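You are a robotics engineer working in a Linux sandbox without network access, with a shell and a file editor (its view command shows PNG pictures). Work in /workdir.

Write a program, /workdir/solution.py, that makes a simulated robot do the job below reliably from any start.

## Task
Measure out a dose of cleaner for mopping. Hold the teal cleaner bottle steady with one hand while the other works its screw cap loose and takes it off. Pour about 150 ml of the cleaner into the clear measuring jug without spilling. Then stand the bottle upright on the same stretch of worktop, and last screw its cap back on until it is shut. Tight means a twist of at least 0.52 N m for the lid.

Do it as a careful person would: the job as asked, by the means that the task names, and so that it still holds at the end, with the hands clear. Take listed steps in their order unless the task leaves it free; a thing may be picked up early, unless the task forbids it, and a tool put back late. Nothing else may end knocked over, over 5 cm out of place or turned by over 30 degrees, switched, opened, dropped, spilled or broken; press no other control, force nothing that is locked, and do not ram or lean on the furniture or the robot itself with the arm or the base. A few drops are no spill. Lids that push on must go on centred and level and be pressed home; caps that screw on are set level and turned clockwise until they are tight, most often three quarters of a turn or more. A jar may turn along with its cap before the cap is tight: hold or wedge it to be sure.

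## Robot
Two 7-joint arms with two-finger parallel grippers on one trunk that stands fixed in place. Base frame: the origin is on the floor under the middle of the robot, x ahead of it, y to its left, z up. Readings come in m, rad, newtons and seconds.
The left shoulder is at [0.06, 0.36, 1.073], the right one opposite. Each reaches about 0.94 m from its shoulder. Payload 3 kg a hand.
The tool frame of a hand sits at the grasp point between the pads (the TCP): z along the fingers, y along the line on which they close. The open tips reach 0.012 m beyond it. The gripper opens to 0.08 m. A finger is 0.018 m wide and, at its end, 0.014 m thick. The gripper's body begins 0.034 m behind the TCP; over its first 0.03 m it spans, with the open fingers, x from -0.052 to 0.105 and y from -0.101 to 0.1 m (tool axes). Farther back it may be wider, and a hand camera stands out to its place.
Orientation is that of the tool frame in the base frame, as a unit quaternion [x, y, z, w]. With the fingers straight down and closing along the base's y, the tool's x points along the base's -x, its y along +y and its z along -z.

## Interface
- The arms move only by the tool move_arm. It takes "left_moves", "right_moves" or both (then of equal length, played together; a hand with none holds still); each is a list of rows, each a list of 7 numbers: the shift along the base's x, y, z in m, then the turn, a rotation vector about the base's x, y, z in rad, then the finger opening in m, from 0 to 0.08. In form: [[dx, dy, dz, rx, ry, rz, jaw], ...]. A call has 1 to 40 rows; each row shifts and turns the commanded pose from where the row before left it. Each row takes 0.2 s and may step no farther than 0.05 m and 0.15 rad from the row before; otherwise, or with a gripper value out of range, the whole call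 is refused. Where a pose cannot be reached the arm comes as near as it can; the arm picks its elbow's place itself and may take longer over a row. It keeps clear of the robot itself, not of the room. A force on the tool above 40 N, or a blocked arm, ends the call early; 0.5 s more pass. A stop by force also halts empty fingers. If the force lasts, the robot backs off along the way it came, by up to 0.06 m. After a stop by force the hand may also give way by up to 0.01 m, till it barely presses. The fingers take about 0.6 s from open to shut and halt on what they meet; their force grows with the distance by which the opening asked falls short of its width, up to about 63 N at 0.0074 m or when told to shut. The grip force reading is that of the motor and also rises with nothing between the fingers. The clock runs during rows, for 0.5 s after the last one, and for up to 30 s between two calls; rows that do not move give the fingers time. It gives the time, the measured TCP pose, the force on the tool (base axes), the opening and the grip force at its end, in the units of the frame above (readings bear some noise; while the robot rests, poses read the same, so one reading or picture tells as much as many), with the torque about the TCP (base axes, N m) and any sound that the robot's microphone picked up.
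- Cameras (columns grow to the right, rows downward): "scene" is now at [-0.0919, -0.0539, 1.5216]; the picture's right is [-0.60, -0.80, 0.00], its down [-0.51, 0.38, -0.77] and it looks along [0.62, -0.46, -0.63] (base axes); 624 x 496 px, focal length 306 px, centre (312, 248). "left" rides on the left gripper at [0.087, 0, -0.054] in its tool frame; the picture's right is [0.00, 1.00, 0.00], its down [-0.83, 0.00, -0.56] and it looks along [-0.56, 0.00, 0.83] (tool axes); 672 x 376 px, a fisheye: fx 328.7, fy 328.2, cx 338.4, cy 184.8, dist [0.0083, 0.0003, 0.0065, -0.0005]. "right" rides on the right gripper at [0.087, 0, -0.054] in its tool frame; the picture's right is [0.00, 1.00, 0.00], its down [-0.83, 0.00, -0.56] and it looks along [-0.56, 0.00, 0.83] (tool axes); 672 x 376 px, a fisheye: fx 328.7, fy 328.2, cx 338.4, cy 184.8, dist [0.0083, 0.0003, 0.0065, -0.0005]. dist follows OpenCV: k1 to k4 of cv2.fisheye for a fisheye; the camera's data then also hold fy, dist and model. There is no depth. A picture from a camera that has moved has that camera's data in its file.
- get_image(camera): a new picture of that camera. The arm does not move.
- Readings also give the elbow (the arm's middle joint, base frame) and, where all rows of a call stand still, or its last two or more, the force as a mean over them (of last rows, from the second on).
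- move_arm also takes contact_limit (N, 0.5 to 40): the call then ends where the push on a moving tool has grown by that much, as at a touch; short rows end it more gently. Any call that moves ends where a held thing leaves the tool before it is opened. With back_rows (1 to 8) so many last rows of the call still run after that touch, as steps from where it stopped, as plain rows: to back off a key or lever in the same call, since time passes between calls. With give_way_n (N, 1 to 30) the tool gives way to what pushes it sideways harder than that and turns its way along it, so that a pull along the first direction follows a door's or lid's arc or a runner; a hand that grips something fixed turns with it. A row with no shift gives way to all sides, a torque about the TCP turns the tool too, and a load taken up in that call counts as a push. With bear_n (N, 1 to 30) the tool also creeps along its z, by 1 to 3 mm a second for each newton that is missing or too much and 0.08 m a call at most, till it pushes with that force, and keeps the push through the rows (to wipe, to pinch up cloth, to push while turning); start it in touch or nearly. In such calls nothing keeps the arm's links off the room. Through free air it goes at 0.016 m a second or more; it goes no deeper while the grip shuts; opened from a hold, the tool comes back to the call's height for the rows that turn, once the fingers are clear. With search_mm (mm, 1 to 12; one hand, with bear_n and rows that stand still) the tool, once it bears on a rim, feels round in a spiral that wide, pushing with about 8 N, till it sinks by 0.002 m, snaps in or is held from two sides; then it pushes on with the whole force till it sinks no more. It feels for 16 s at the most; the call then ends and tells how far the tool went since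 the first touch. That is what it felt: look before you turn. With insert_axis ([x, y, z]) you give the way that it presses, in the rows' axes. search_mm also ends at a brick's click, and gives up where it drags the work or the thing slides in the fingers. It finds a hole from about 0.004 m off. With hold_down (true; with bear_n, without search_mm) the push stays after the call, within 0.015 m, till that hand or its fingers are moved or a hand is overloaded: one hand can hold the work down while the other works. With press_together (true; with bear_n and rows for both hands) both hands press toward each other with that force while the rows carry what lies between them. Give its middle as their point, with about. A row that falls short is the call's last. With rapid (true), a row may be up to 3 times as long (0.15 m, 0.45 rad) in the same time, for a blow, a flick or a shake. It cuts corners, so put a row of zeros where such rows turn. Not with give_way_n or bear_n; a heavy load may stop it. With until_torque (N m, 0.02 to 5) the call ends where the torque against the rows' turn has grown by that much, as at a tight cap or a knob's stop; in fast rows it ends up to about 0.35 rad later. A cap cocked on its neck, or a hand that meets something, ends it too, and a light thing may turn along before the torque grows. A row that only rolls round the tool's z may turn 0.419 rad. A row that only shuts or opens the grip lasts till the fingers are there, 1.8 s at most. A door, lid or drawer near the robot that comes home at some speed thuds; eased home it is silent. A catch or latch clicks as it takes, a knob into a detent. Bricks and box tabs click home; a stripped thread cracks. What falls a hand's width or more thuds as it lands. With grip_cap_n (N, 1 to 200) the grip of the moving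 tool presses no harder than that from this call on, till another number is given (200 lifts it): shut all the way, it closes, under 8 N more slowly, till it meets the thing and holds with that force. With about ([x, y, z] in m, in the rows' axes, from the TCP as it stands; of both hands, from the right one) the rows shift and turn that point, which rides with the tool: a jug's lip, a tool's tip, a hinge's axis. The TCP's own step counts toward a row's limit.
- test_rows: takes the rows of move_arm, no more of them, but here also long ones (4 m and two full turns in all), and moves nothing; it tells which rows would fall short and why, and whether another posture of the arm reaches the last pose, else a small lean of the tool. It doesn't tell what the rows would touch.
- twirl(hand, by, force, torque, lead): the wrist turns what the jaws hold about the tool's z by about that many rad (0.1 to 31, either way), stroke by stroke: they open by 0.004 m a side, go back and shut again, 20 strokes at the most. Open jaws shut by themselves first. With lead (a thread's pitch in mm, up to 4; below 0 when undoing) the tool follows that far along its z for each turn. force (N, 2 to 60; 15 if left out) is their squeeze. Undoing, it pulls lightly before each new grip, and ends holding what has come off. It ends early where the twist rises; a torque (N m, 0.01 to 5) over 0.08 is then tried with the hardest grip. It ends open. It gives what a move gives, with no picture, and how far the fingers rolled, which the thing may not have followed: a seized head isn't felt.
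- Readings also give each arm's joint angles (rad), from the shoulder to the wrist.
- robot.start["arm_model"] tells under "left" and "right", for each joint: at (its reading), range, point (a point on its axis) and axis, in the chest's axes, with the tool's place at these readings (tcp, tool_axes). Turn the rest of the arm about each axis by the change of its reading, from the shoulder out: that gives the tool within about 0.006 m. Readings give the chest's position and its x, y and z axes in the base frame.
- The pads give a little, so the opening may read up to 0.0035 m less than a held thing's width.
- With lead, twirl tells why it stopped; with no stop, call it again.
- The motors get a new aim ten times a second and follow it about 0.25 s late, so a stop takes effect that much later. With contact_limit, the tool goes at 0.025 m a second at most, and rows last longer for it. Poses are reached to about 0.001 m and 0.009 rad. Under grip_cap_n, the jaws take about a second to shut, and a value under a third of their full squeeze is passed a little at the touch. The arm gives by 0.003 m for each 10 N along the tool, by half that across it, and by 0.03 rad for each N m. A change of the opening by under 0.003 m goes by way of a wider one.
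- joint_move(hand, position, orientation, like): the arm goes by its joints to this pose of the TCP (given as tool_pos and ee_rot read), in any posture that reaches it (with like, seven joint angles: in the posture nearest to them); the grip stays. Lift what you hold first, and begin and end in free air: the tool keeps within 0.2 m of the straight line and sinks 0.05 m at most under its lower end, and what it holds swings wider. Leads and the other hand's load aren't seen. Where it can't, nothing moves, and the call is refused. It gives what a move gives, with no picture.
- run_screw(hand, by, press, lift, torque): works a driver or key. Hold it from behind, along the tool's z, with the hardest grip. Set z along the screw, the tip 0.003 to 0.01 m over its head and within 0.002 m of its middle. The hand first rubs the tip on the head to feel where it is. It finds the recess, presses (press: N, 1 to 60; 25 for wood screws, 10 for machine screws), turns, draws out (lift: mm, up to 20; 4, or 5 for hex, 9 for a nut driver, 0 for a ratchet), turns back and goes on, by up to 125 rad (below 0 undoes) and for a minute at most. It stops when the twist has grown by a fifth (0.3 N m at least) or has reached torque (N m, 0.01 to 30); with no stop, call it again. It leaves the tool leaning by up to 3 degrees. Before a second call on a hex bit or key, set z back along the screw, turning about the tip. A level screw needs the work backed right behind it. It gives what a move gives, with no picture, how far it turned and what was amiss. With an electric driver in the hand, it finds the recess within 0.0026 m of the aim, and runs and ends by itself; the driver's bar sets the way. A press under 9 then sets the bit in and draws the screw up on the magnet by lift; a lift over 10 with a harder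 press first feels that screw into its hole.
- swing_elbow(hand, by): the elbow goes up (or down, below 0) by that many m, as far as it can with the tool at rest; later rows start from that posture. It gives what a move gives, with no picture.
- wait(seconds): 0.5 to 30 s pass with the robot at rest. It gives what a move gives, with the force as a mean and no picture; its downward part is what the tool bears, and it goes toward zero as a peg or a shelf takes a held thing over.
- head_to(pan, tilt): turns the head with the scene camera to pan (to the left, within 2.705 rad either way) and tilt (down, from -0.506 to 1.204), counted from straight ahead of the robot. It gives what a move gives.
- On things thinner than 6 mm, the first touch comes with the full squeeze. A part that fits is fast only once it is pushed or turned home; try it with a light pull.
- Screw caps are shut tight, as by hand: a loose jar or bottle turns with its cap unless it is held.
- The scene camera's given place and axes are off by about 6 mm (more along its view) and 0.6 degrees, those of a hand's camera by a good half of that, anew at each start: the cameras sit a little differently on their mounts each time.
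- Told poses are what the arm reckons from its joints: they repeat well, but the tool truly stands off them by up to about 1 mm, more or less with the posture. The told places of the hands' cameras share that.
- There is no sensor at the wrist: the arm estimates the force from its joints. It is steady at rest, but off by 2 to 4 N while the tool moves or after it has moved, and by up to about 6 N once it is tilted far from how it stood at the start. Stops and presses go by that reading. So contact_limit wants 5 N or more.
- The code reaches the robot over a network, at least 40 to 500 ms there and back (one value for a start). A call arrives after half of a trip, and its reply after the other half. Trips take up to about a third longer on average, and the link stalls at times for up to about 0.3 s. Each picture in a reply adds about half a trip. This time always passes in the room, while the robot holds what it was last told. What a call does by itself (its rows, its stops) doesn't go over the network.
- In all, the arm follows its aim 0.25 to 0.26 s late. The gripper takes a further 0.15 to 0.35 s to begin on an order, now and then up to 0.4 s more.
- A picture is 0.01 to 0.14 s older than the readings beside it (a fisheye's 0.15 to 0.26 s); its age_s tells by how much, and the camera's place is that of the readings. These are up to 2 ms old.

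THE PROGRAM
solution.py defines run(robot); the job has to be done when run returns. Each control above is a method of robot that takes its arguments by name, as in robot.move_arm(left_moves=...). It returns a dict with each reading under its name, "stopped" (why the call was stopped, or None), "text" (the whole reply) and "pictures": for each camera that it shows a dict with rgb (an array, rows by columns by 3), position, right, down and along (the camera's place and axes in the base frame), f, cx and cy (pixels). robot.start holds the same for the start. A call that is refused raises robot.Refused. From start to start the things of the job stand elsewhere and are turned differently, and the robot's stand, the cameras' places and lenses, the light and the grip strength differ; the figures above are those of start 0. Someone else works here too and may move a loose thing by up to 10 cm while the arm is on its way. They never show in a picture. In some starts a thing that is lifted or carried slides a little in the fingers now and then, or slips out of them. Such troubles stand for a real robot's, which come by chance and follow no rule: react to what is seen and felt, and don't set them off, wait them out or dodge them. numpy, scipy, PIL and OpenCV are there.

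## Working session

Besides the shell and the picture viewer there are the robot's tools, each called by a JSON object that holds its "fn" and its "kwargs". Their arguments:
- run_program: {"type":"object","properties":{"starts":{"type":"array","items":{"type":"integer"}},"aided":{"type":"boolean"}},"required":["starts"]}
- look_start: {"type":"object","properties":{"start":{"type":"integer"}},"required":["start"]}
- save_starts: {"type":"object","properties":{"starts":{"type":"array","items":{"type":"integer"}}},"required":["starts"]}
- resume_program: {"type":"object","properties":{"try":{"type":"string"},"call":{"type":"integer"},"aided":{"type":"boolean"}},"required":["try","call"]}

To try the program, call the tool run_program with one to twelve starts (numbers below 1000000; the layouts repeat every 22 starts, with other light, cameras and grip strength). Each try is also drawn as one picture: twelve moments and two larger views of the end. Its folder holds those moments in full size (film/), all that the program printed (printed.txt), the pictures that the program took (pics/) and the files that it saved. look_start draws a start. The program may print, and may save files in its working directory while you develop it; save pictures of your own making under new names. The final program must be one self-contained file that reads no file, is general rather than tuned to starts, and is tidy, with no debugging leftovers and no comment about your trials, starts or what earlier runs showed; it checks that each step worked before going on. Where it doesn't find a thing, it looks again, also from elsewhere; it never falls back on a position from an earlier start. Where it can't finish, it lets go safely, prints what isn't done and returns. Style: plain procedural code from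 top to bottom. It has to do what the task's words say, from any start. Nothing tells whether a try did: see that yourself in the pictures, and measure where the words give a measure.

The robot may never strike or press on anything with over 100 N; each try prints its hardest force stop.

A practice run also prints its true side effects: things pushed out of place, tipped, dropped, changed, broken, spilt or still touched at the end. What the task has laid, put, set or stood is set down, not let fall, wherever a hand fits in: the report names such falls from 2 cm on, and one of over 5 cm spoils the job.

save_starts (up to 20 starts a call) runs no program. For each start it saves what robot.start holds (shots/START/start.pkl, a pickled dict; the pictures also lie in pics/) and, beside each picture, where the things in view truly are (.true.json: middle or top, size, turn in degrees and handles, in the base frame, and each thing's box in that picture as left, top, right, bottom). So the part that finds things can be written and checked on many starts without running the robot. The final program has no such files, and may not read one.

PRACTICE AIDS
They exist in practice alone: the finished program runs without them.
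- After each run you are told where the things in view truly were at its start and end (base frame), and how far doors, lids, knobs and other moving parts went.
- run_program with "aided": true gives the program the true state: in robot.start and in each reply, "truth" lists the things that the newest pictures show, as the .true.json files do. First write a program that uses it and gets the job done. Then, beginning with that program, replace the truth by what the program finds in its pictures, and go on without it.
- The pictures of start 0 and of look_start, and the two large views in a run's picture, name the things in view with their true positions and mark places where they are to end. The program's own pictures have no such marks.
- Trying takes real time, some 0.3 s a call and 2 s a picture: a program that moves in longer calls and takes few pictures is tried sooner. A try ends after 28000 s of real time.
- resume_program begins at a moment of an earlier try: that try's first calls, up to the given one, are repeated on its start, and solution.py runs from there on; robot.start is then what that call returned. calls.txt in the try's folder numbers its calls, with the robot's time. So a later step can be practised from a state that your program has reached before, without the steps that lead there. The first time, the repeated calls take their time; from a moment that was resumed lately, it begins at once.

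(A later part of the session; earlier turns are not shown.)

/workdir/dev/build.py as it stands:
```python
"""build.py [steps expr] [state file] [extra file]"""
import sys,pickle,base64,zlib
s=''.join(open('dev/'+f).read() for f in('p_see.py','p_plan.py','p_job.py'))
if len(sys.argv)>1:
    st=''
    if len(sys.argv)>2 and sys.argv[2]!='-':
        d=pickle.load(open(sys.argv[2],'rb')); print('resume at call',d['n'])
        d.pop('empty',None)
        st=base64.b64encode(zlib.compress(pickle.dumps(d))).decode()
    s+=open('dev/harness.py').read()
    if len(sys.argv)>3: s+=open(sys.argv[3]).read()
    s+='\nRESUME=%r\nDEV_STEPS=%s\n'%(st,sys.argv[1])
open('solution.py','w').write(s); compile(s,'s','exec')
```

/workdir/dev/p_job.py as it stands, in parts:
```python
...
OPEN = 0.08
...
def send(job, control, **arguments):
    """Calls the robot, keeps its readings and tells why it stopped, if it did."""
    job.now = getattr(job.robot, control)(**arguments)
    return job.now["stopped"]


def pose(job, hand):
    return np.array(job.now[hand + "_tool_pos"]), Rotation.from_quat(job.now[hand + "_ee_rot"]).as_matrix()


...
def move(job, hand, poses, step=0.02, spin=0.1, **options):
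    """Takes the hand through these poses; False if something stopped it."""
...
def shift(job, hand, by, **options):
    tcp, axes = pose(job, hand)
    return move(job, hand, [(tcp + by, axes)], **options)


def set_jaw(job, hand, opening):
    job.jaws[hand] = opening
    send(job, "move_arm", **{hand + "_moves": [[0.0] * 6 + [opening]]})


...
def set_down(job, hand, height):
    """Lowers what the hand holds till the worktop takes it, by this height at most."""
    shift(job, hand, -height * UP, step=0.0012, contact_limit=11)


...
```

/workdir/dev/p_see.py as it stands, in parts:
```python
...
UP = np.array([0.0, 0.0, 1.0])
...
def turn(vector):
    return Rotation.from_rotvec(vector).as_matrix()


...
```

```bash
cd /workdir && sed "s/('stopped in row [0-9]* ([a-z]* hand)', '[^']*')//" runs/013_start4/printed.txt | cut -c1-230 | grep -v "^#.. jm" | head -82 | tail -78
```

```text
#3 pic left check_bottle<fetch<take_hold 
#4 pic scene check_bottle<fetch<take_hold 
bottle [0.6978 0.1673 0.909 ] 99.4 0.0013
#5 move_arm fetch<take_hold t7.8 l [0.697, 0.1676, 1.1975] F [0.0, -0.5, -0.4] Tz -0.06 g 0.08 
#6 move_arm fetch<take_hold t10.4 l [0.6982, 0.1674, 1.1528] F [-0.8, 0.9, -0.5] Tz -0.15 g 0.08 
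#7 move_arm set_jaw<fetch<take_hold t11.9 l [0.6982, 0.1673, 1.1528] F [-1.2, 1.0, 0.4] Tz -0.16 g 0.0386 
#8 move_arm shift<fetch<take_hold t13.3 l [0.6986, 0.1675, 1.1571] F [-0.7, -1.1, -10.7] Tz -0.17 g 0.0386  |c [0.699 0.169 1.038] y95 t0 |l [0.698 0.168 1.154] y95 t0
#9 move_arm fetch<take_hold t17.1 l [0.6593, 0.1409, 1.1643] F [-1.0, 1.0, -9.6] Tz -0.13 g 0.0386  |c [0.658 0.141 1.045] y144 t0 |l [0.659 0.141 1.161] y144 t0
#10 move_arm shift<set_down<fetch t20.1 l [0.6598, 0.141, 1.1531] F [-1.7, 0.3, -7.1] Tz -0.06 g 0.0386  |c [0.659 0.142 1.034] y144 t1 |l [0.66  0.141 1.15 ] y144 t1
#11 move_arm set_jaw<fetch<take_hold t21.9 l [0.6598, 0.1412, 1.1532] F [-1.4, 1.1, 2.8] Tz -0.05 g 0.0798  |c [0.665 0.132 1.036] y144 t5 |l [0.67  0.124 1.152] y144 t5
#12 move_arm shift<fetch<take_hold t23.3 l [0.6596, 0.1411, 1.1974] F [0.0, 1.8, -0.5] Tz -0.09 g 0.08  |c [0.678 0.113 1.034] y139 t0 |l [0.678 0.113 1.149] y139 t0
#13 pic left check_bottle<fetch<take_hold 
#14 pic scene check_bottle<fetch<take_hold 
bottle [0.6777 0.1132 0.9091] 139.5 0.0331
#18 pic left check_bottle<fetch<take_hold 
#19 pic scene check_bottle<fetch<take_hold 
bottle [0.6791 0.1127 0.9092] 142.6 0.0015
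#20 move_arm fetch<take_hold t30.4 l [0.6795, 0.1131, 1.1975] F [-1.5, 0.5, -0.3] Tz -0.03 g 0.08 
#21 move_arm fetch<take_hold t33.0 l [0.6798, 0.1133, 1.1527] F [0.5, 0.2, 0.5] Tz -0.09 g 0.08 
#22 move_arm set_jaw<fetch<take_hold t35.7 l [0.6795, 0.1129, 1.1518] F [-0.4, 0.4, 0.8] Tz -0.1 g 0.0386  |l [0.678 0.114 1.15 ] y139 t0
#23 move_arm shift<fetch<take_hold t37.3 l [0.6795, 0.1138, 1.1613] F [-0.7, -0.1, -10.8] Tz -0.15 g 0.0386  |c [0.678 0.114 1.043] y139 t0 |l [0.678 0.114 1.159] y139 t0
#24 move_arm fetch<take_hold t39.3 l [0.6603, 0.1406, 1.1607] F [0.4, 0.2, -9.6] Tz -0.1 g 0.0386  |c [0.658 0.139 1.043] y138 t1 |l [0.659 0.141 1.158] y138 t1
#25 move_arm shift<set_down<fetch t42.9 l [0.6606, 0.1405, 1.1526] F [-1.1, -0.1, -6.5] Tz -0.1 g 0.0386 ('stopped', 'stopped in row 12 (left hand): the force on the tool changed by as much as was asked; the ')   |c [0.659 0.139 1
#26 move_arm set_jaw<fetch<take_hold t45.4 l [0.6607, 0.1402, 1.1514] F [0.2, 0.3, -0.5] Tz -0.07 g 0.0796  |c [0.659 0.137 1.034] y138 t0 |l [0.659 0.137 1.149] y138 t0
#27 move_arm shift<fetch<take_hold t46.8 l [0.661, 0.1406, 1.1964] F [-0.6, 0.4, -2.2] Tz -0.06 g 0.0796 
#28 pic left check_bottle<fetch<take_hold 
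#29 pic scene check_bottle<fetch<take_hold 
bottle [0.6602 0.1367 0.9092] 140.3 0.0038
#36 pic left check_bottle<take_hold 
#37 pic right check_bottle<take_hold 
bottle [0.6597 0.1336 0.9093] 136.6 0.0032
#38 move_arm take_hold t59.1 r [0.5915, 0.1976, 1.0104] F [-4.5, 0.3, -2.6] Tz 0.32 g 0.08 
#39 move_arm take_hold t62.8 r [0.644, 0.1491, 1.0095] F [-4.2, 1.3, -3.0] Tz 0.39 g 0.08 
#40 move_arm set_jaw<take_hold t64.5 r [0.644, 0.1494, 1.0096] F [-3.7, 0.8, -2.2] Tz 0.15 g 0.0592  |c [0.658 0.136 1.034] y138 t0 |l [0.658 0.136 1.149] y138 t0
=== done take_hold at call 40
#41 move_arm take_cap_off t66.7 l [0.6595, 0.1341, 1.1978] F [-0.8, 1.8, 0.0] Tz -0.15 g 0.0796 
#42 pic left take_cap_off 
#43 move_arm take_cap_off t70.2 l [0.6595, 0.1332, 1.1975] F [-0.2, -0.2, -0.3] Tz -0.04 g 0.0796  |l [0.658 0.136 1.15 ] y138 t0
#44 pic left take_cap_off 
top1 [0.6576 0.1365 0.9094]
top1 [0.6576 0.1346 0.9094]
top [0.6573 0.1356 0.9097]
#45 move_arm take_cap_off t72.7 l [0.6575, 0.1354, 1.1968] F [-0.1, 0.1, -0.8] Tz -0.02 g 0.0796 
#46 move_arm take_cap_off t75.3 l [0.6567, 0.1357, 1.1529] F [0.1, 1.2, 0.4] Tz -0.07 g 0.0796  |l [0.659 0.136 1.15 ] y138 t0
#47 twirl take_cap_off t103.6 l [0.6587, 0.1344, 1.1617] F [-0.6, 1.6, -1.6] Tz -0.18 g 0.0386 ('stopped', 'it has come off its thread and is still held') ('fingers rolled', '-5.76') ('strokes', '3')  |c [0.659 0.136 1.034] y138 t
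#48 move_arm set_jaw<take_cap_off t104.9 l [0.6587, 0.1344, 1.1616] F [0.2, 1.4, -1.6] Tz -0.17 g 0.038 
#49 move_arm shift<take_cap_off t107.5 l [0.6585, 0.134, 1.2067] F [0.2, 0.5, -1.6] Tz -0.12 g 0.038  |l [0.659 0.136 1.203] y85 t0
#50 pic left take_cap_off 
mouth [0.6578 0.1353] 0.9067941
neck [0.6578 0.1353 0.9096]
=== done take_cap_off at call 50
#55 pic left carry_to_jug 
jug [ 0.7146 -0.1587  0.9096] 0.66 0.46 0.0052
#56 move_arm carry_to_jug t122.8 r [0.5337, -0.2383, 1.0293] F [-6.0, 0.7, -14.3] Tz 0.56 g 0.0592  |c [ 0.544 -0.255  1.053] y121 t0 |l [ 0.725 -0.008  1.157] y-55 t29
#57 move_arm carry_to_jug t128.1 r [0.5649, -0.2201, 1.0997] F [-4.8, -0.3, -14.5] Tz 0.37 g 0.0592  |c [ 0.592 -0.227  1.114] y121 t54 |l [ 0.725 -0.007  1.157] y-55 t29
=== done carry_to_jug at call 57
#58 move_arm tip_once<pour t133.3 r [0.5616, -0.2219, 1.0978] F [-3.7, -0.1, -15.4] Tz 0.37 g 0.0592  |c [ 0.588 -0.229  1.112] y121 t53
#59 pic left pour 
POUR 68.0 0.0 [ 0.7146 -0.1587  0.9096] 0.65
#60 move_arm tip_once<pour t139.2 r [0.5652, -0.2195, 1.0999] F [-5.4, 1.0, -12.1] Tz 0.61 g 0.0592  |c [ 0.593 -0.226  1.114] y121 t55
#61 pic left pour 
POUR 70.5 0.0 [ 0.7186 -0.1634  0.9096] 0.7
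#62 move_arm tip_once<pour t145.2 r [0.5651, -0.2195, 1.0997] F [-5.5, 1.0, -12.2] Tz 0.6 g 0.0592  |c [ 0.593 -0.226  1.113] y121 t58
#63 pic left pour 
POUR 73.0 0.0 [ 0.7146 -0.1587  0.9096] 0.67
#64 move_arm tip_once<pour t151.2 r [0.566, -0.2191, 1.1002] F [-5.2, 2.1, -14.3] Tz 0.44 g 0.0592  |c [ 0.594 -0.225  1.112] y121 t60
#65 pic left pour 
POUR 75.5 0.0 [ 0.7179 -0.162   0.9096] 0.68
#66 move_arm tip_once<pour t157.1 r [0.5674, -0.2183, 1.1005] F [-6.1, 0.8, -12.7] Tz 0.67 g 0.0592  |c [ 0.596 -0.224  1.112] y121 t63
#67 pic left pour 
POUR 78.0 3.8 [ 0.7186 -0.1627  0.9096] 0.71
#68 move_arm tip_once<pour t163.0 r [0.5676, -0.2177, 1.101] F [-5.7, 1.1, -15.1] Tz 0.42 g 0.0592  |c [ 0.596 -0.224  1.111] y121 t66
#69 pic left pour 
POUR 80.5 15.2 [ 0.7196 -0.1637  0.9096] 0.63
#70 move_arm tip_once<pour t168.9 r [0.5664, -0.2187, 1.0997] F [-5.5, 0.6, -11.7] Tz 0.43 g 0.0592  |c [ 0.596 -0.225  1.109] y121 t68
#71 pic left pour 
POUR 83.0 54.9 [ 0.7146 -0.1557  0.9096] 0.62
#72 move_arm tip_once<pour t174.9 r [0.5657, -0.2191, 1.0995] F [-5.5, 0.3, -14.1] Tz 0.51 g 0.0592  |c [ 0.595 -0.225  1.108] y121 t69
```

View /workdir/runs/013_start4/film.png

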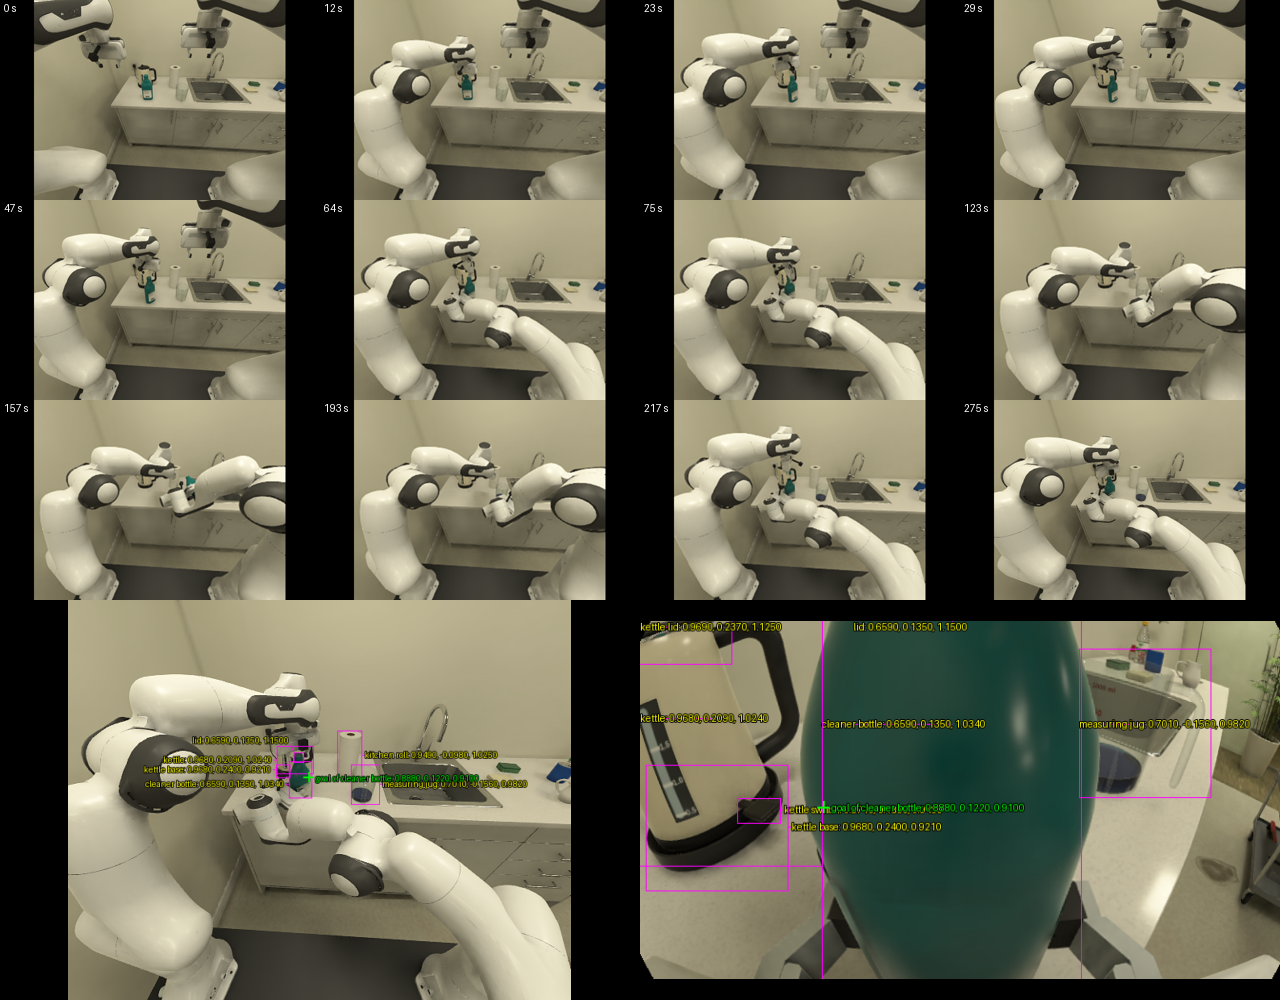

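```bash
cd /workdir && grep POUR runs/013_start4/printed.txt | tail -4; cat > dev/x2.py <<'E'
def exp(job):
    import io, contextlib
    hand='left'; R=pose(job,hand)[1]; out=[]
    def T(n='lid'):
        t=[t for t in job.now['truth'] if t['name']==n][0]; return np.array(t['centre']),t['tilt'],t['yaw']
    for k in range(18):
        cap=[200,35,20][k%3]
        with contextlib.redirect_stdout(io.StringIO()):
            c=T()[0]; g=np.r_[c[:2],1.153]
            move(job,hand,[(g+0.045*UP,R),(g,R)])
            job.jaws[hand]=0.0; send(job,'move_arm',left_moves=[[0.0]*7],grip_cap_n=cap); gap=job.now['left_finger_gap']; gf=job.now['left_gripper_force']
            shift(job,hand,0.008*UP,step=0.004)
            s=(-1)**k
            move(job,hand,[(np.array([0.68,0.15+0.02*s,1.161]),turn(0.8*s*UP)@R)],step=0.012)
            set_down(job,hand,0.012); a=T(); f=job.now['left_wrist_force'][2]
            set_jaw(job,hand,OPEN); b=T()
            shift(job,hand,0.045*UP); d=T()
        print(cap,'gap',gap,gf,'F',f,'tilt',a[1],b[1],d[1],'moved',np.round(1000*np.linalg.norm(b[0]-a[0])),np.round(1000*np.linalg.norm(d[0]-a[0])),'lid-bottle yaw',(T()[2]-T('cleaner bottle')[2])%360)
E
python3 dev/build.py '[exp]' runs/013_start4/state_survey.pkl dev/x2.py
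```

```text
POUR 83.0 54.9 [ 0.7146 -0.1557  0.9096] 0.62
POUR 84.2 113.2 [ 0.7146 -0.1561  0.9096] 0.61
POUR 84.3 143.2 [ 0.7189 -0.1687  0.9096] 0.61
POUR 82.9 152.3 [ 0.7146 -0.158   0.9096] 0.57
resume at call 0
```

{"fn": "resume_program", "kwargs": {"try": "013_start4", "call": 5, "aided": true}}

```text
start 4: the program ran to its end; ended at 303 s after 126 calls; force stops 0; side effects: none; picture: runs/014_start4/film.png
truly, at the start (base frame, m): cleaner bottle middle [0.698, 0.168, 1.034], turned 95.0 degrees; measuring jug middle [0.701, -0.156, 0.982], turned 175.0 degrees; left tea point worktop top [0.888, 0.122, 0.91], turned -90.0 degrees; lid middle [0.698, 0.168, 1.149], turned 95.0 degrees
truly, at the end (base frame, m): cleaner bottle middle [0.678, 0.13, 1.034], turned 86.0 degrees; measuring jug middle [0.701, -0.156, 0.982], turned 175.0 degrees; left tea point worktop top [0.888, 0.122, 0.91], turned -90.0 degrees; lid middle [0.678, 0.13, 1.149], turned 86.0 degrees; kettle lid middle [0.969, 0.237, 1.125], turned to -0.0 degrees (shut 0.0, open 82.0); kettle switch middle [0.871, 0.185, 0.948], turned to 0.0 degrees (shut 0.0, open 14.0); kettle middle [0.968, 0.209, 1.024], turned -90.0 degrees; kitchen roll middle [0.949, -0.098, 1.025], turned 180.0 degrees; kettle base middle [0.968, 0.24, 0.921], turned -90.0 degrees
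truly, parts that move: kettle lid turns from 0 (shut) to 82 (open) degrees: -0 at the start, -0 to -0 on the way, -0 at the end; kettle switch turns from 0 (shut) to 14 (open) degrees: 0 at the start, 0 to 0 on the way, 0 at the end
200 gap 0.0386 67.4 F -7.4 tilt 0 0 0 moved 1.0 1.0 lid-bottle yaw 0.0
35 gap 0.0389 33.4 F -5.8 tilt 0 0 0 moved 3.0 3.0 lid-bottle yaw 0.0
20 gap 0.0391 20.4 F -5.1 tilt 0 0 0 moved 1.0 1.0 lid-bottle yaw 0.0
200 gap 0.0384 68.0 F -5.8 tilt 0 5 0 moved 21.0 37.0 lid-bottle yaw 0.0
35 gap 0.0389 33.6 F -5.9 tilt 1 5 0 moved 20.0 37.0 lid-bottle yaw 0.0
20 gap 0.0389 19.8 F -6.4 tilt 1 0 0 moved 2.0 2.0 lid-bottle yaw 0.0
200 gap 0.038 67.9 F -7.9 tilt 0 0 0 moved 1.0 1.0 lid-bottle yaw 0.0
35 gap 0.0386 33.7 F -7.7 tilt 0 0 0 moved 1.0 1.0 lid-bottle yaw 0.0
20 gap 0.0386 18.8 F -8.2 tilt 0 0 0 moved 2.0 2.0 lid-bottle yaw 0.0
200 gap 0.0386 67.4 F -6.3 tilt 0 0 0 moved 2.0 2.0 lid-bottle yaw 0.0
35 gap 0.0384 33.9 F 0.8 tilt 0 0 0 moved 10.0 10.0 lid-bottle yaw 0.0
20 gap 0.0393 19.4 F -4.1 tilt 0 0 0 moved 1.0 1.0 lid-bottle yaw 0.0
200 gap 0.0382 67.9 F -1.0 tilt 0 4 0 moved 19.0 31.0 lid-bottle yaw 0.0
35 gap 0.0391 33.4 F 0.5 tilt 0 0 0 moved 1.0 1.0 lid-bottle yaw 0.0
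20 gap 0.0386 17.5 F 0.4 tilt 0 0 0 moved 1.0 1.0 lid-bottle yaw 0.0
200 gap 0.0386 68.9 F -6.6 tilt 0 0 0 moved 2.0 2.0 lid-bottle yaw 0.0
35 gap 0.0384 33.7 F 0.9 tilt 0 3 0 moved 19.0 34.0 lid-bottle yaw 0.0
20 gap 0.0391 19.8 F -8.9 tilt 0 0 0 moved 2.0 2.0 lid-bottle yaw 0.0
=== done exp at call 126
```

```bash
cd /workdir && ls dev runs && cat dev/p_see.py
```

```text
dev:
a1.py
a2.py
a3.py
a4.py
a5.py
base.py
build.py
e1.py
e2.py
e3.py
e4.py
e5.py
harness.py
lib.py
mont.py
mv.py
p_job.py
p_plan.py
p_see.py
pads.npy
t1.py
t10.py
t2.py
t3.py
t4.py
t5.py
t6.py
t7.py
t8.py
t9.py
x1.py
x2.py

runs:
003_start4
004_start4
005_start4
006_start4
007_start4
008_start4
009_start4
010_start4
011_start4
012_start4
013_start4
014_start4
from types import SimpleNamespace

import cv2
import numpy as np
from scipy.optimize import least_squares
from scipy.spatial.transform import Rotation

UP = np.array([0.0, 0.0, 1.0])
HANDS = ("left", "right")

# Shapes, as rows of: height, half width, half thickness, squareness of the section.
BODY = [(0.0, 0.047, 0.028, 2.8), (0.008, 0.0493, 0.03, 2.8), (0.148, 0.0493, 0.03, 2.8),
        (0.162, 0.048, 0.0293, 2.7), (0.178, 0.04, 0.0236, 2.7), (0.194, 0.0304, 0.022, 2.4),
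        (0.206, 0.0235, 0.0213, 2.2), (0.216, 0.018, 0.018, 2.0), (0.2265, 0.017, 0.017, 2.0)]
CAPPED = np.array(BODY + [(0.2275, 0.0193, 0.0193, 2.0), (0.2505, 0.0193, 0.0193, 2.0)])
UNCAPPED = np.array(BODY + [(0.2335, 0.0163, 0.0163, 2.0)])
JUG_HEIGHT, JUG_FOOT, FLARE = 0.145, 0.05, 0.067      # the jug is a cone whose radius grows by FLARE
JUG_FLOOR, LIQUID_RADIUS = 0.002, 0.0477            # its floor inside
# Outline of an open finger pad as its hand camera sees it (mm, across and down).
PAD = np.array([(49.6, -13.3), (39.2, -13.0), (36.6, -8.2), (36.1, -2.0), (38.4, 7.6),
                (45.9, 7.8), (53.9, -1.0)]) / 1000


def turn(vector):
    return Rotation.from_rotvec(vector).as_matrix()


def level(angle):
    """Level unit vectors at these azimuths."""
    return np.stack([np.cos(angle), np.sin(angle), np.zeros_like(angle)], -1)


def grid(*axes):
    return np.stack(np.meshgrid(*axes, indexing="ij"), -1).reshape(-1, len(axes))


# ---------------------------------------------------------------- pictures

def lens(pic, angle):
    """How much the fisheye stretches this angle off its axis."""
    return 1 + sum(k * angle ** (2 * i + 2) for i, k in enumerate(pic["dist"]))


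def project(pic, points):
    d = points - pic["position"]
    x, y, z = d @ pic["right"], d @ pic["down"], d @ pic["along"]
    if pic.get("model") == "fisheye":
        r = np.hypot(x, y) + 1e-9
        angle = np.minimum(np.arctan2(r, z), 1.5)
        scale = angle * lens(pic, angle) / r
    else:
        scale = 1 / np.maximum(z, 1e-3)
    return np.stack([pic["cx"] + pic["f"] * x * scale,
                     pic["cy"] + pic.get("fy", pic["f"]) * y * scale], -1)


def rays(pic, pixels):
    x = (pixels[..., 0] - pic["cx"]) / pic["f"]
    y = (pixels[..., 1] - pic["cy"]) / pic.get("fy", pic["f"])
    z = np.ones_like(x)
    if pic.get("model") == "fisheye":
        r = angle = np.hypot(x, y) + 1e-9
        for _ in range(5):
            angle = r / lens(pic, angle)
        z = r / np.tan(angle)
    d = np.stack([x, y, z], -1) @ np.array([pic["right"], pic["down"], pic["along"]])
    return d / np.linalg.norm(d, axis=-1, keepdims=True)


def develop(pic):
    """Adds white-balanced colours and log brightness to a picture."""
    rgb = cv2.GaussianBlur(pic["rgb"].astype(np.float32), (0, 0), 0.7)
    grey = rgb.mean(-1)
    white = np.median(rgb[grey > np.percentile(grey, 60)], axis=0)
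    colour = rgb / white
    return dict(pic, colour=colour, bright=np.log(colour.mean(-1) + 0.03))


def sample(pic, image, points):
    """The image's values where these points appear; NaN outside of the picture."""
    uv = project(pic, points).astype(np.float32)
    flat = uv.reshape(-1, uv.shape[-2], 2)
    parts = [cv2.remap(image, flat[i:i + 30000], None, cv2.INTER_LINEAR, borderValue=(np.nan,) * 4)
             for i in range(0, len(flat), 30000)]
    return np.concatenate(parts).reshape(uv.shape[:-1] + image.shape[2:])


def darker(pic, inner, outer, most):
    """By how much the inner points look darker than the outer ones, up to a limit."""
    step = sample(pic, pic["bright"], outer) - sample(pic, pic["bright"], inner)
    return np.clip(np.nan_to_num(step), -most, most)


def climb(score, best, steps):
    """Refines a maximum of score on ever finer grids."""
    around = grid(*[np.arange(-2, 3)] * len(best))
    for step in steps:
        tries = best + around * step
        scores = score(tries)
        best = tries[scores.argmax()]
    return best, scores.max()


def mount_error(pic, tcp, axes):
    """How far a hand camera sits off its told place (tool axes), from the open pads in its view."""
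    edge = np.roll(PAD, -1, 0) - PAD
    line = (PAD + np.linspace(0.15, 0.85, 5)[:, None, None] * edge).reshape(-1, 2)
    out = np.tile(edge[:, ::-1] * [-1, 1] / np.linalg.norm(edge, axis=1)[:, None], (5, 1))
    plane = np.array([(0, 1, 0), (-0.527, 0, -0.85)])
    inner, outer = [np.vstack([p, p * [-1, 1]]) @ plane for p in (line - 7e-4 * out, line + 7e-4 * out)]

    def score(shifts):
        seen = [tcp + (p - shifts[:, None]) @ axes.T for p in (inner, outer)]
        return np.tanh(darker(pic, *seen, 3.0) / 0.8).mean(-1)

    shifts = grid(*[np.arange(-0.012, 0.0121, 0.001)] * 3)
    return climb(score, shifts[score(shifts).argmax()], (5e-4, 2e-4, 1e-4))


# ---------------------------------------------------------------- fitting shapes to outlines

def teal(pic):
    """Mask of what has the colour of the bottle and its cap, closed across the label."""
    red, green, blue = np.moveaxis(pic["colour"] + 0.03, -1, 0)
    core = (np.sqrt(green * blue) > 1.4 * red) & (blue > 0.8 * green) & (blue < 1.35 * green)
    core = cv2.medianBlur(core.astype(np.uint8), 3)
    tint = (green + blue) / 2 - red
    near = cv2.dilate(tint * core, np.ones((5, 5)))
    mask = (((tint > 0.4 * near) & (near > 0)) | (core > 0)).astype(np.uint8)
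    return cv2.morphologyEx(mask, cv2.MORPH_CLOSE, cv2.getStructuringElement(cv2.MORPH_ELLIPSE, (15, 15)))


def blobs(mask, least):
    """Outlines of the patches of a mask, the largest first."""
    found = cv2.findContours(mask, cv2.RETR_EXTERNAL, cv2.CHAIN_APPROX_NONE)[0]
    found = sorted(found, key=cv2.contourArea, reverse=True)
    return [c[:, 0].astype(float) for c in found if cv2.contourArea(c) > least]


def outline_rays(pic, outline, count=150):
    """Rays that graze a thing: through its outline, save where the picture cuts it."""
    along = np.roll(outline, -2, 0) - np.roll(outline, 2, 0)
    outline = outline + 0.45 * along[:, ::-1] * [-1, 1] / (np.linalg.norm(along, axis=1)[:, None] + 1e-6)
    height, width = pic["bright"].shape
    outline = outline[((outline > 2) & (outline < [width - 3, height - 3])).all(1)]
    return pic["position"], rays(pic, outline[::max(1, len(outline) // count)])


def miss(view, shape, foot, axes):
    """How far each ray passes outside of a shape; below zero where it goes through."""
    eye, way = (view[0] - foot) @ axes, view[1] @ axes
    top = shape[-1, 0]

    def distance(t):
        x, y, z = np.moveaxis(eye + t[..., None] * way[:, None], -1, 0)
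        a, b, n = (np.interp(z, shape[:, 0], shape[:, k]) for k in (1, 2, 3))
        side = np.hypot(x, y) * (1 - (np.abs(x / a) ** n + np.abs(y / b) ** n + 1e-12) ** (-1 / n))
        return np.maximum(side, np.abs(z - top / 2) - top / 2)

    middle = way @ (top / 2 * UP - eye)
    for span in (top / 2 + shape[:, 1].max(), 0.012):
        t = middle[:, None] + np.linspace(-span, span, 31)
        d = distance(t)
        middle = t[np.arange(len(t)), d.argmin(1)]
    return d.min(1)


def fit(misses, guess, slack):
    """The numbers near guess that make the rays graze, and the share of rays that then do."""
    guess = np.array(guess, float)
    best = guess
    for scale in (0.008, 0.0015):
        def residual(x):
            m = misses(x) / scale
            return np.r_[np.sign(m) * np.sqrt(np.log1p(m * m)), (x - guess) / slack]
        best = least_squares(residual, best, x_scale=slack, diff_step=None, max_nfev=25, xtol=1e-5, ftol=1e-4).x
    return best, np.mean(np.abs(misses(best)) < 0.003)


def meet(lines):
    """The point nearest to these lines (eye, direction), and its greatest distance from them."""
    across = [np.eye(3) - np.outer(way, way) for _, way in lines]
    point = np.linalg.solve(sum(across) + 1e-9 * np.eye(3), sum(m @ eye for m, (eye, _) in zip(across, lines)))
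    return point, max(np.linalg.norm(m @ (point - eye)) for m, (eye, _) in zip(across, lines))


def bottle_outline(pic):
    """Outline of the largest teal patch of a picture, or None. A cap in the camera's hand is left out."""
    mask = teal(pic)
    if "cap" in pic:
        ring = 0.023 * level(np.linspace(0, 2 * np.pi, 24))
        points = pic["cap"][0] + np.vstack([ring - 0.012 * UP, ring + 0.019 * UP]) @ pic["cap"][1].T
        cv2.fillConvexPoly(mask, cv2.convexHull(project(pic, points).astype(np.int32)), 0)
    return next(iter(blobs(mask, 500)), None)


def find_bottle(pics, shape, last=None):
    """Foot and yaw of the standing bottle, or None. Without its last foot and yaw, it takes two pictures."""
    seen = [(pic, outline) for pic in pics for outline in [bottle_outline(pic)] if outline is not None]
    if len(seen) < (1 if last else 2):
        return None
    lines = [(pic["position"], rays(pic, outline.mean(0))) for pic, outline in seen]
    views = [outline_rays(pic, outline) for pic, outline in seen]
    weights = [1.0 if pic.get("model") == "fisheye" else 0.3 for pic, _ in seen]
    feet = [meet(lines)[0] - 0.12 * UP] if len(seen) > 1 else []
    guesses = []
    if last:
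        eye, way = lines[0]
        feet += [eye + way * (last[0][2] + height - eye[2]) / min(way[2], -0.2) for height in (0.11, 0.19)]
        feet = [np.r_[foot[:2], last[0][2]] for foot in feet]
        guesses = [[*last[0], last[1]]]
    guesses += [[*foot, yaw] for foot in feet for yaw in (0.0, 1.05, 2.1)]

    def misses(x):
        return np.concatenate([w * miss(v, shape, x[:3], turn(x[3] * UP)) for v, w in zip(views, weights)])

    best, share = None, 0.45
    for guess in guesses:
        found = fit(misses, guess, np.array([0.05, 0.05, 0.0005 if last else 0.05, 2.0]))
        if found[1] > share:
            best, share = found
        if last and share > 0.7:
            break
    return None if best is None else (best[:3], best[3])


def find_top(pics, shape, foot, yaw):
    """Foot of the bottle as the outline of its top alone tells it, in pictures from close by."""
    views = []
    for pic in pics:
        outline = bottle_outline(pic)
        if outline is None:
            return None
        eye, ways = outline_rays(pic, outline, 500)
        near = np.linalg.norm(np.cross(ways, foot + 0.245 * UP - eye), axis=1) < 0.027
        if near.sum() < 30:
            return None
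        views.append((eye, ways[near]))

    def misses(x):
        return 3 * np.concatenate([miss(view, shape, x, turn(yaw * UP)) for view in views])

    best, share = fit(misses, foot, np.array([0.01, 0.01, 0.003 if len(pics) > 1 else 0.0001]))
    return best if share > 0.5 else None


def find_mouth(pic, foot):
    """Foot of the open bottle as the dark ring of its mouth tells it, or None."""
    height, radius = UNCAPPED[-1, :2]
    ring = level(np.linspace(0, 2 * np.pi, 40, endpoint=False))

    def score(spots):
        middle = np.c_[spots, np.full(len(spots), foot[2] + height)][:, None]
        return np.tanh(darker(pic, middle + (radius - 8e-4) * ring, middle + (radius + 8e-4) * ring, 3.0) / 0.6).mean(-1)

    spots = foot[:2] + grid(*[np.arange(-0.025, 0.0251, 0.001)] * 2)
    best, top = climb(score, spots[score(spots).argmax()], (4e-4, 1e-4))
    print("mouth", best, top)
    return np.r_[best, foot[2]] if top > 0.4 else None


# ---------------------------------------------------------------- worktop and jug

def find_worktop(pics, foot):
    """Front left corner of the worktop under foot and the azimuth from its front to its back."""
    length = np.arange(-0.5, 1.0, 0.02)[:, None]

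    def front(tries):
        inward, right = level(tries[:, :1]), level(tries[:, :1] - np.pi / 2)
        line = foot - tries[:, 1, None, None] * inward + length * right
        return sum(darker(p, edge - 0.005 * inward, edge + 0.005 * inward, 0.2).mean(-1)
                   for p in pics for edge in (line, line - 0.03 * UP))

    tries = grid(np.arange(-1.2, 1.2, 0.012), np.arange(0.015, 0.45, 0.005))
    (angle, depth), front_score = climb(front, tries[front(tries).argmax()], (0.002, 0.001))
    inward, left = level(angle), level(angle + np.pi / 2)
    corners = foot - depth * inward + np.arange(0.02, 0.75, 0.003)[:, None] * left
    line = corners[:, None] + np.arange(0.02, 0.55, 0.01)[:, None] * inward
    ends = sum(darker(p, line + 0.008 * left, line - 0.008 * left, 0.2).mean(-1) for p in pics)
    return corners[ends.argmax()], angle, front_score, ends.max()


def cone_edges(pic, feet, radius, heights, pixels):
    """Points just inside and just outside the outline of flaring cones: foot, far rim and flanks."""
    to_eye = pic["position"] - feet
    facing = np.arctan2(to_eye[:, 1], to_eye[:, 0])[:, None]
    graze = np.arccos(np.clip((radius + FLARE * to_eye[:, 2]) / np.hypot(*to_eye[:, :2].T), 0, 0.95))[:, None]
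    arc, rise = np.linspace(-1, 1, 16), np.linspace(0.05, 0.9, 12)
    out = level(facing + np.hstack([graze * arc, np.pi + (np.pi - graze) * arc, graze + 0 * rise, -graze + 0 * rise]))
    height = np.r_[0 * arc, 1 + 0 * arc, rise, rise][:, None] * np.reshape(heights, (-1, 1, 1))
    points = feet[:, None] + (radius + FLARE * height) * out + height * UP
    sight = points - pic["position"]
    normal = np.cross(sight, np.cross(UP, out))
    normal[:, 32:] = out[:, 32:]
    normal *= np.sign(np.sum(normal * (points - points.mean(1, keepdims=True)), -1, keepdims=True))
    step = normal * (np.linalg.norm(sight, axis=-1) / np.linalg.norm(normal, axis=-1))[..., None] * pixels / pic["f"]
    return points - step, points + step


def find_jug(pics, places):
    """Of these places, the one where the faint outline of the jug shows best, and how well."""
    def score(spots):
        feet = np.c_[spots, np.full(len(spots), places[0, 2])]
        contrasts = [darker(pic, *cone_edges(pic, feet, JUG_FOOT, JUG_HEIGHT, 2.0), 1.0) for pic in pics]
        return np.mean([np.clip(c / 0.06, -1, 1) * (np.abs(c) < 0.4) for c in contrasts], (0, 2))

    scores = score(places[:, :2])
    best, top = climb(score, places[scores.argmax(), :2], (0.002, 0.0007))
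    rival = scores[np.linalg.norm(places[:, :2] - best, axis=1) > 0.04].max(initial=0)
    return np.r_[best, places[0, 2]], top, rival


def find_liquid(pic, jug):
    """Millilitres in the jug: from the outline of the dark liquid, or from the size of a first blue puddle."""
    red, _, blue = np.moveaxis(pic["colour"], -1, 0)
    tint, floor, sight = 2 * blue - 3 * red, jug + JUG_FLOOR * UP, jug - pic["position"]
    facing = np.arctan2(sight[1], sight[0])
    frame = np.array([level(facing), level(facing + np.pi / 2), 3 * sight / np.linalg.norm(sight)])

    def edges(tries):
        inner, outer = cone_edges(pic, floor + tries[:, :3] @ frame, LIQUID_RADIUS, np.abs(tries[:, 3]), 1.2)
        return np.clip(np.nan_to_num(sample(pic, tint, inner) - sample(pic, tint, outer)), -1, 1)

    def score(tries):
        return edges(tries) @ np.r_[[1.0] * 32, [0.25] * 24]

    tries = grid(np.arange(-0.02, 0.0201, 0.002), np.arange(-0.012, 0.0121, 0.002), [0], np.arange(0, 0.06, 0.0015))
    best, _ = climb(score, tries[score(tries).argmax()], (0.001, 0.001, 5e-4, 5e-4, 2e-4, 1e-4))
    depth = abs(best[3])
    pic["dbg"] = floor + best[:3] @ frame, depth
    if depth > 0.002 and np.mean(edges(best[None]) > 0.15) > 0.7:
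        return 1e6 * np.pi * depth * (LIQUID_RADIUS + FLARE * depth / 2) ** 2
    spots = grid(*[np.linspace(-1, 1, 41)] * 2, [0])
    spots = floor + 0.055 * spots[np.linalg.norm(spots, axis=1) < 1]
    return 20 * np.mean(sample(pic, blue - 1.3 * red, spots) > 0.03)
```

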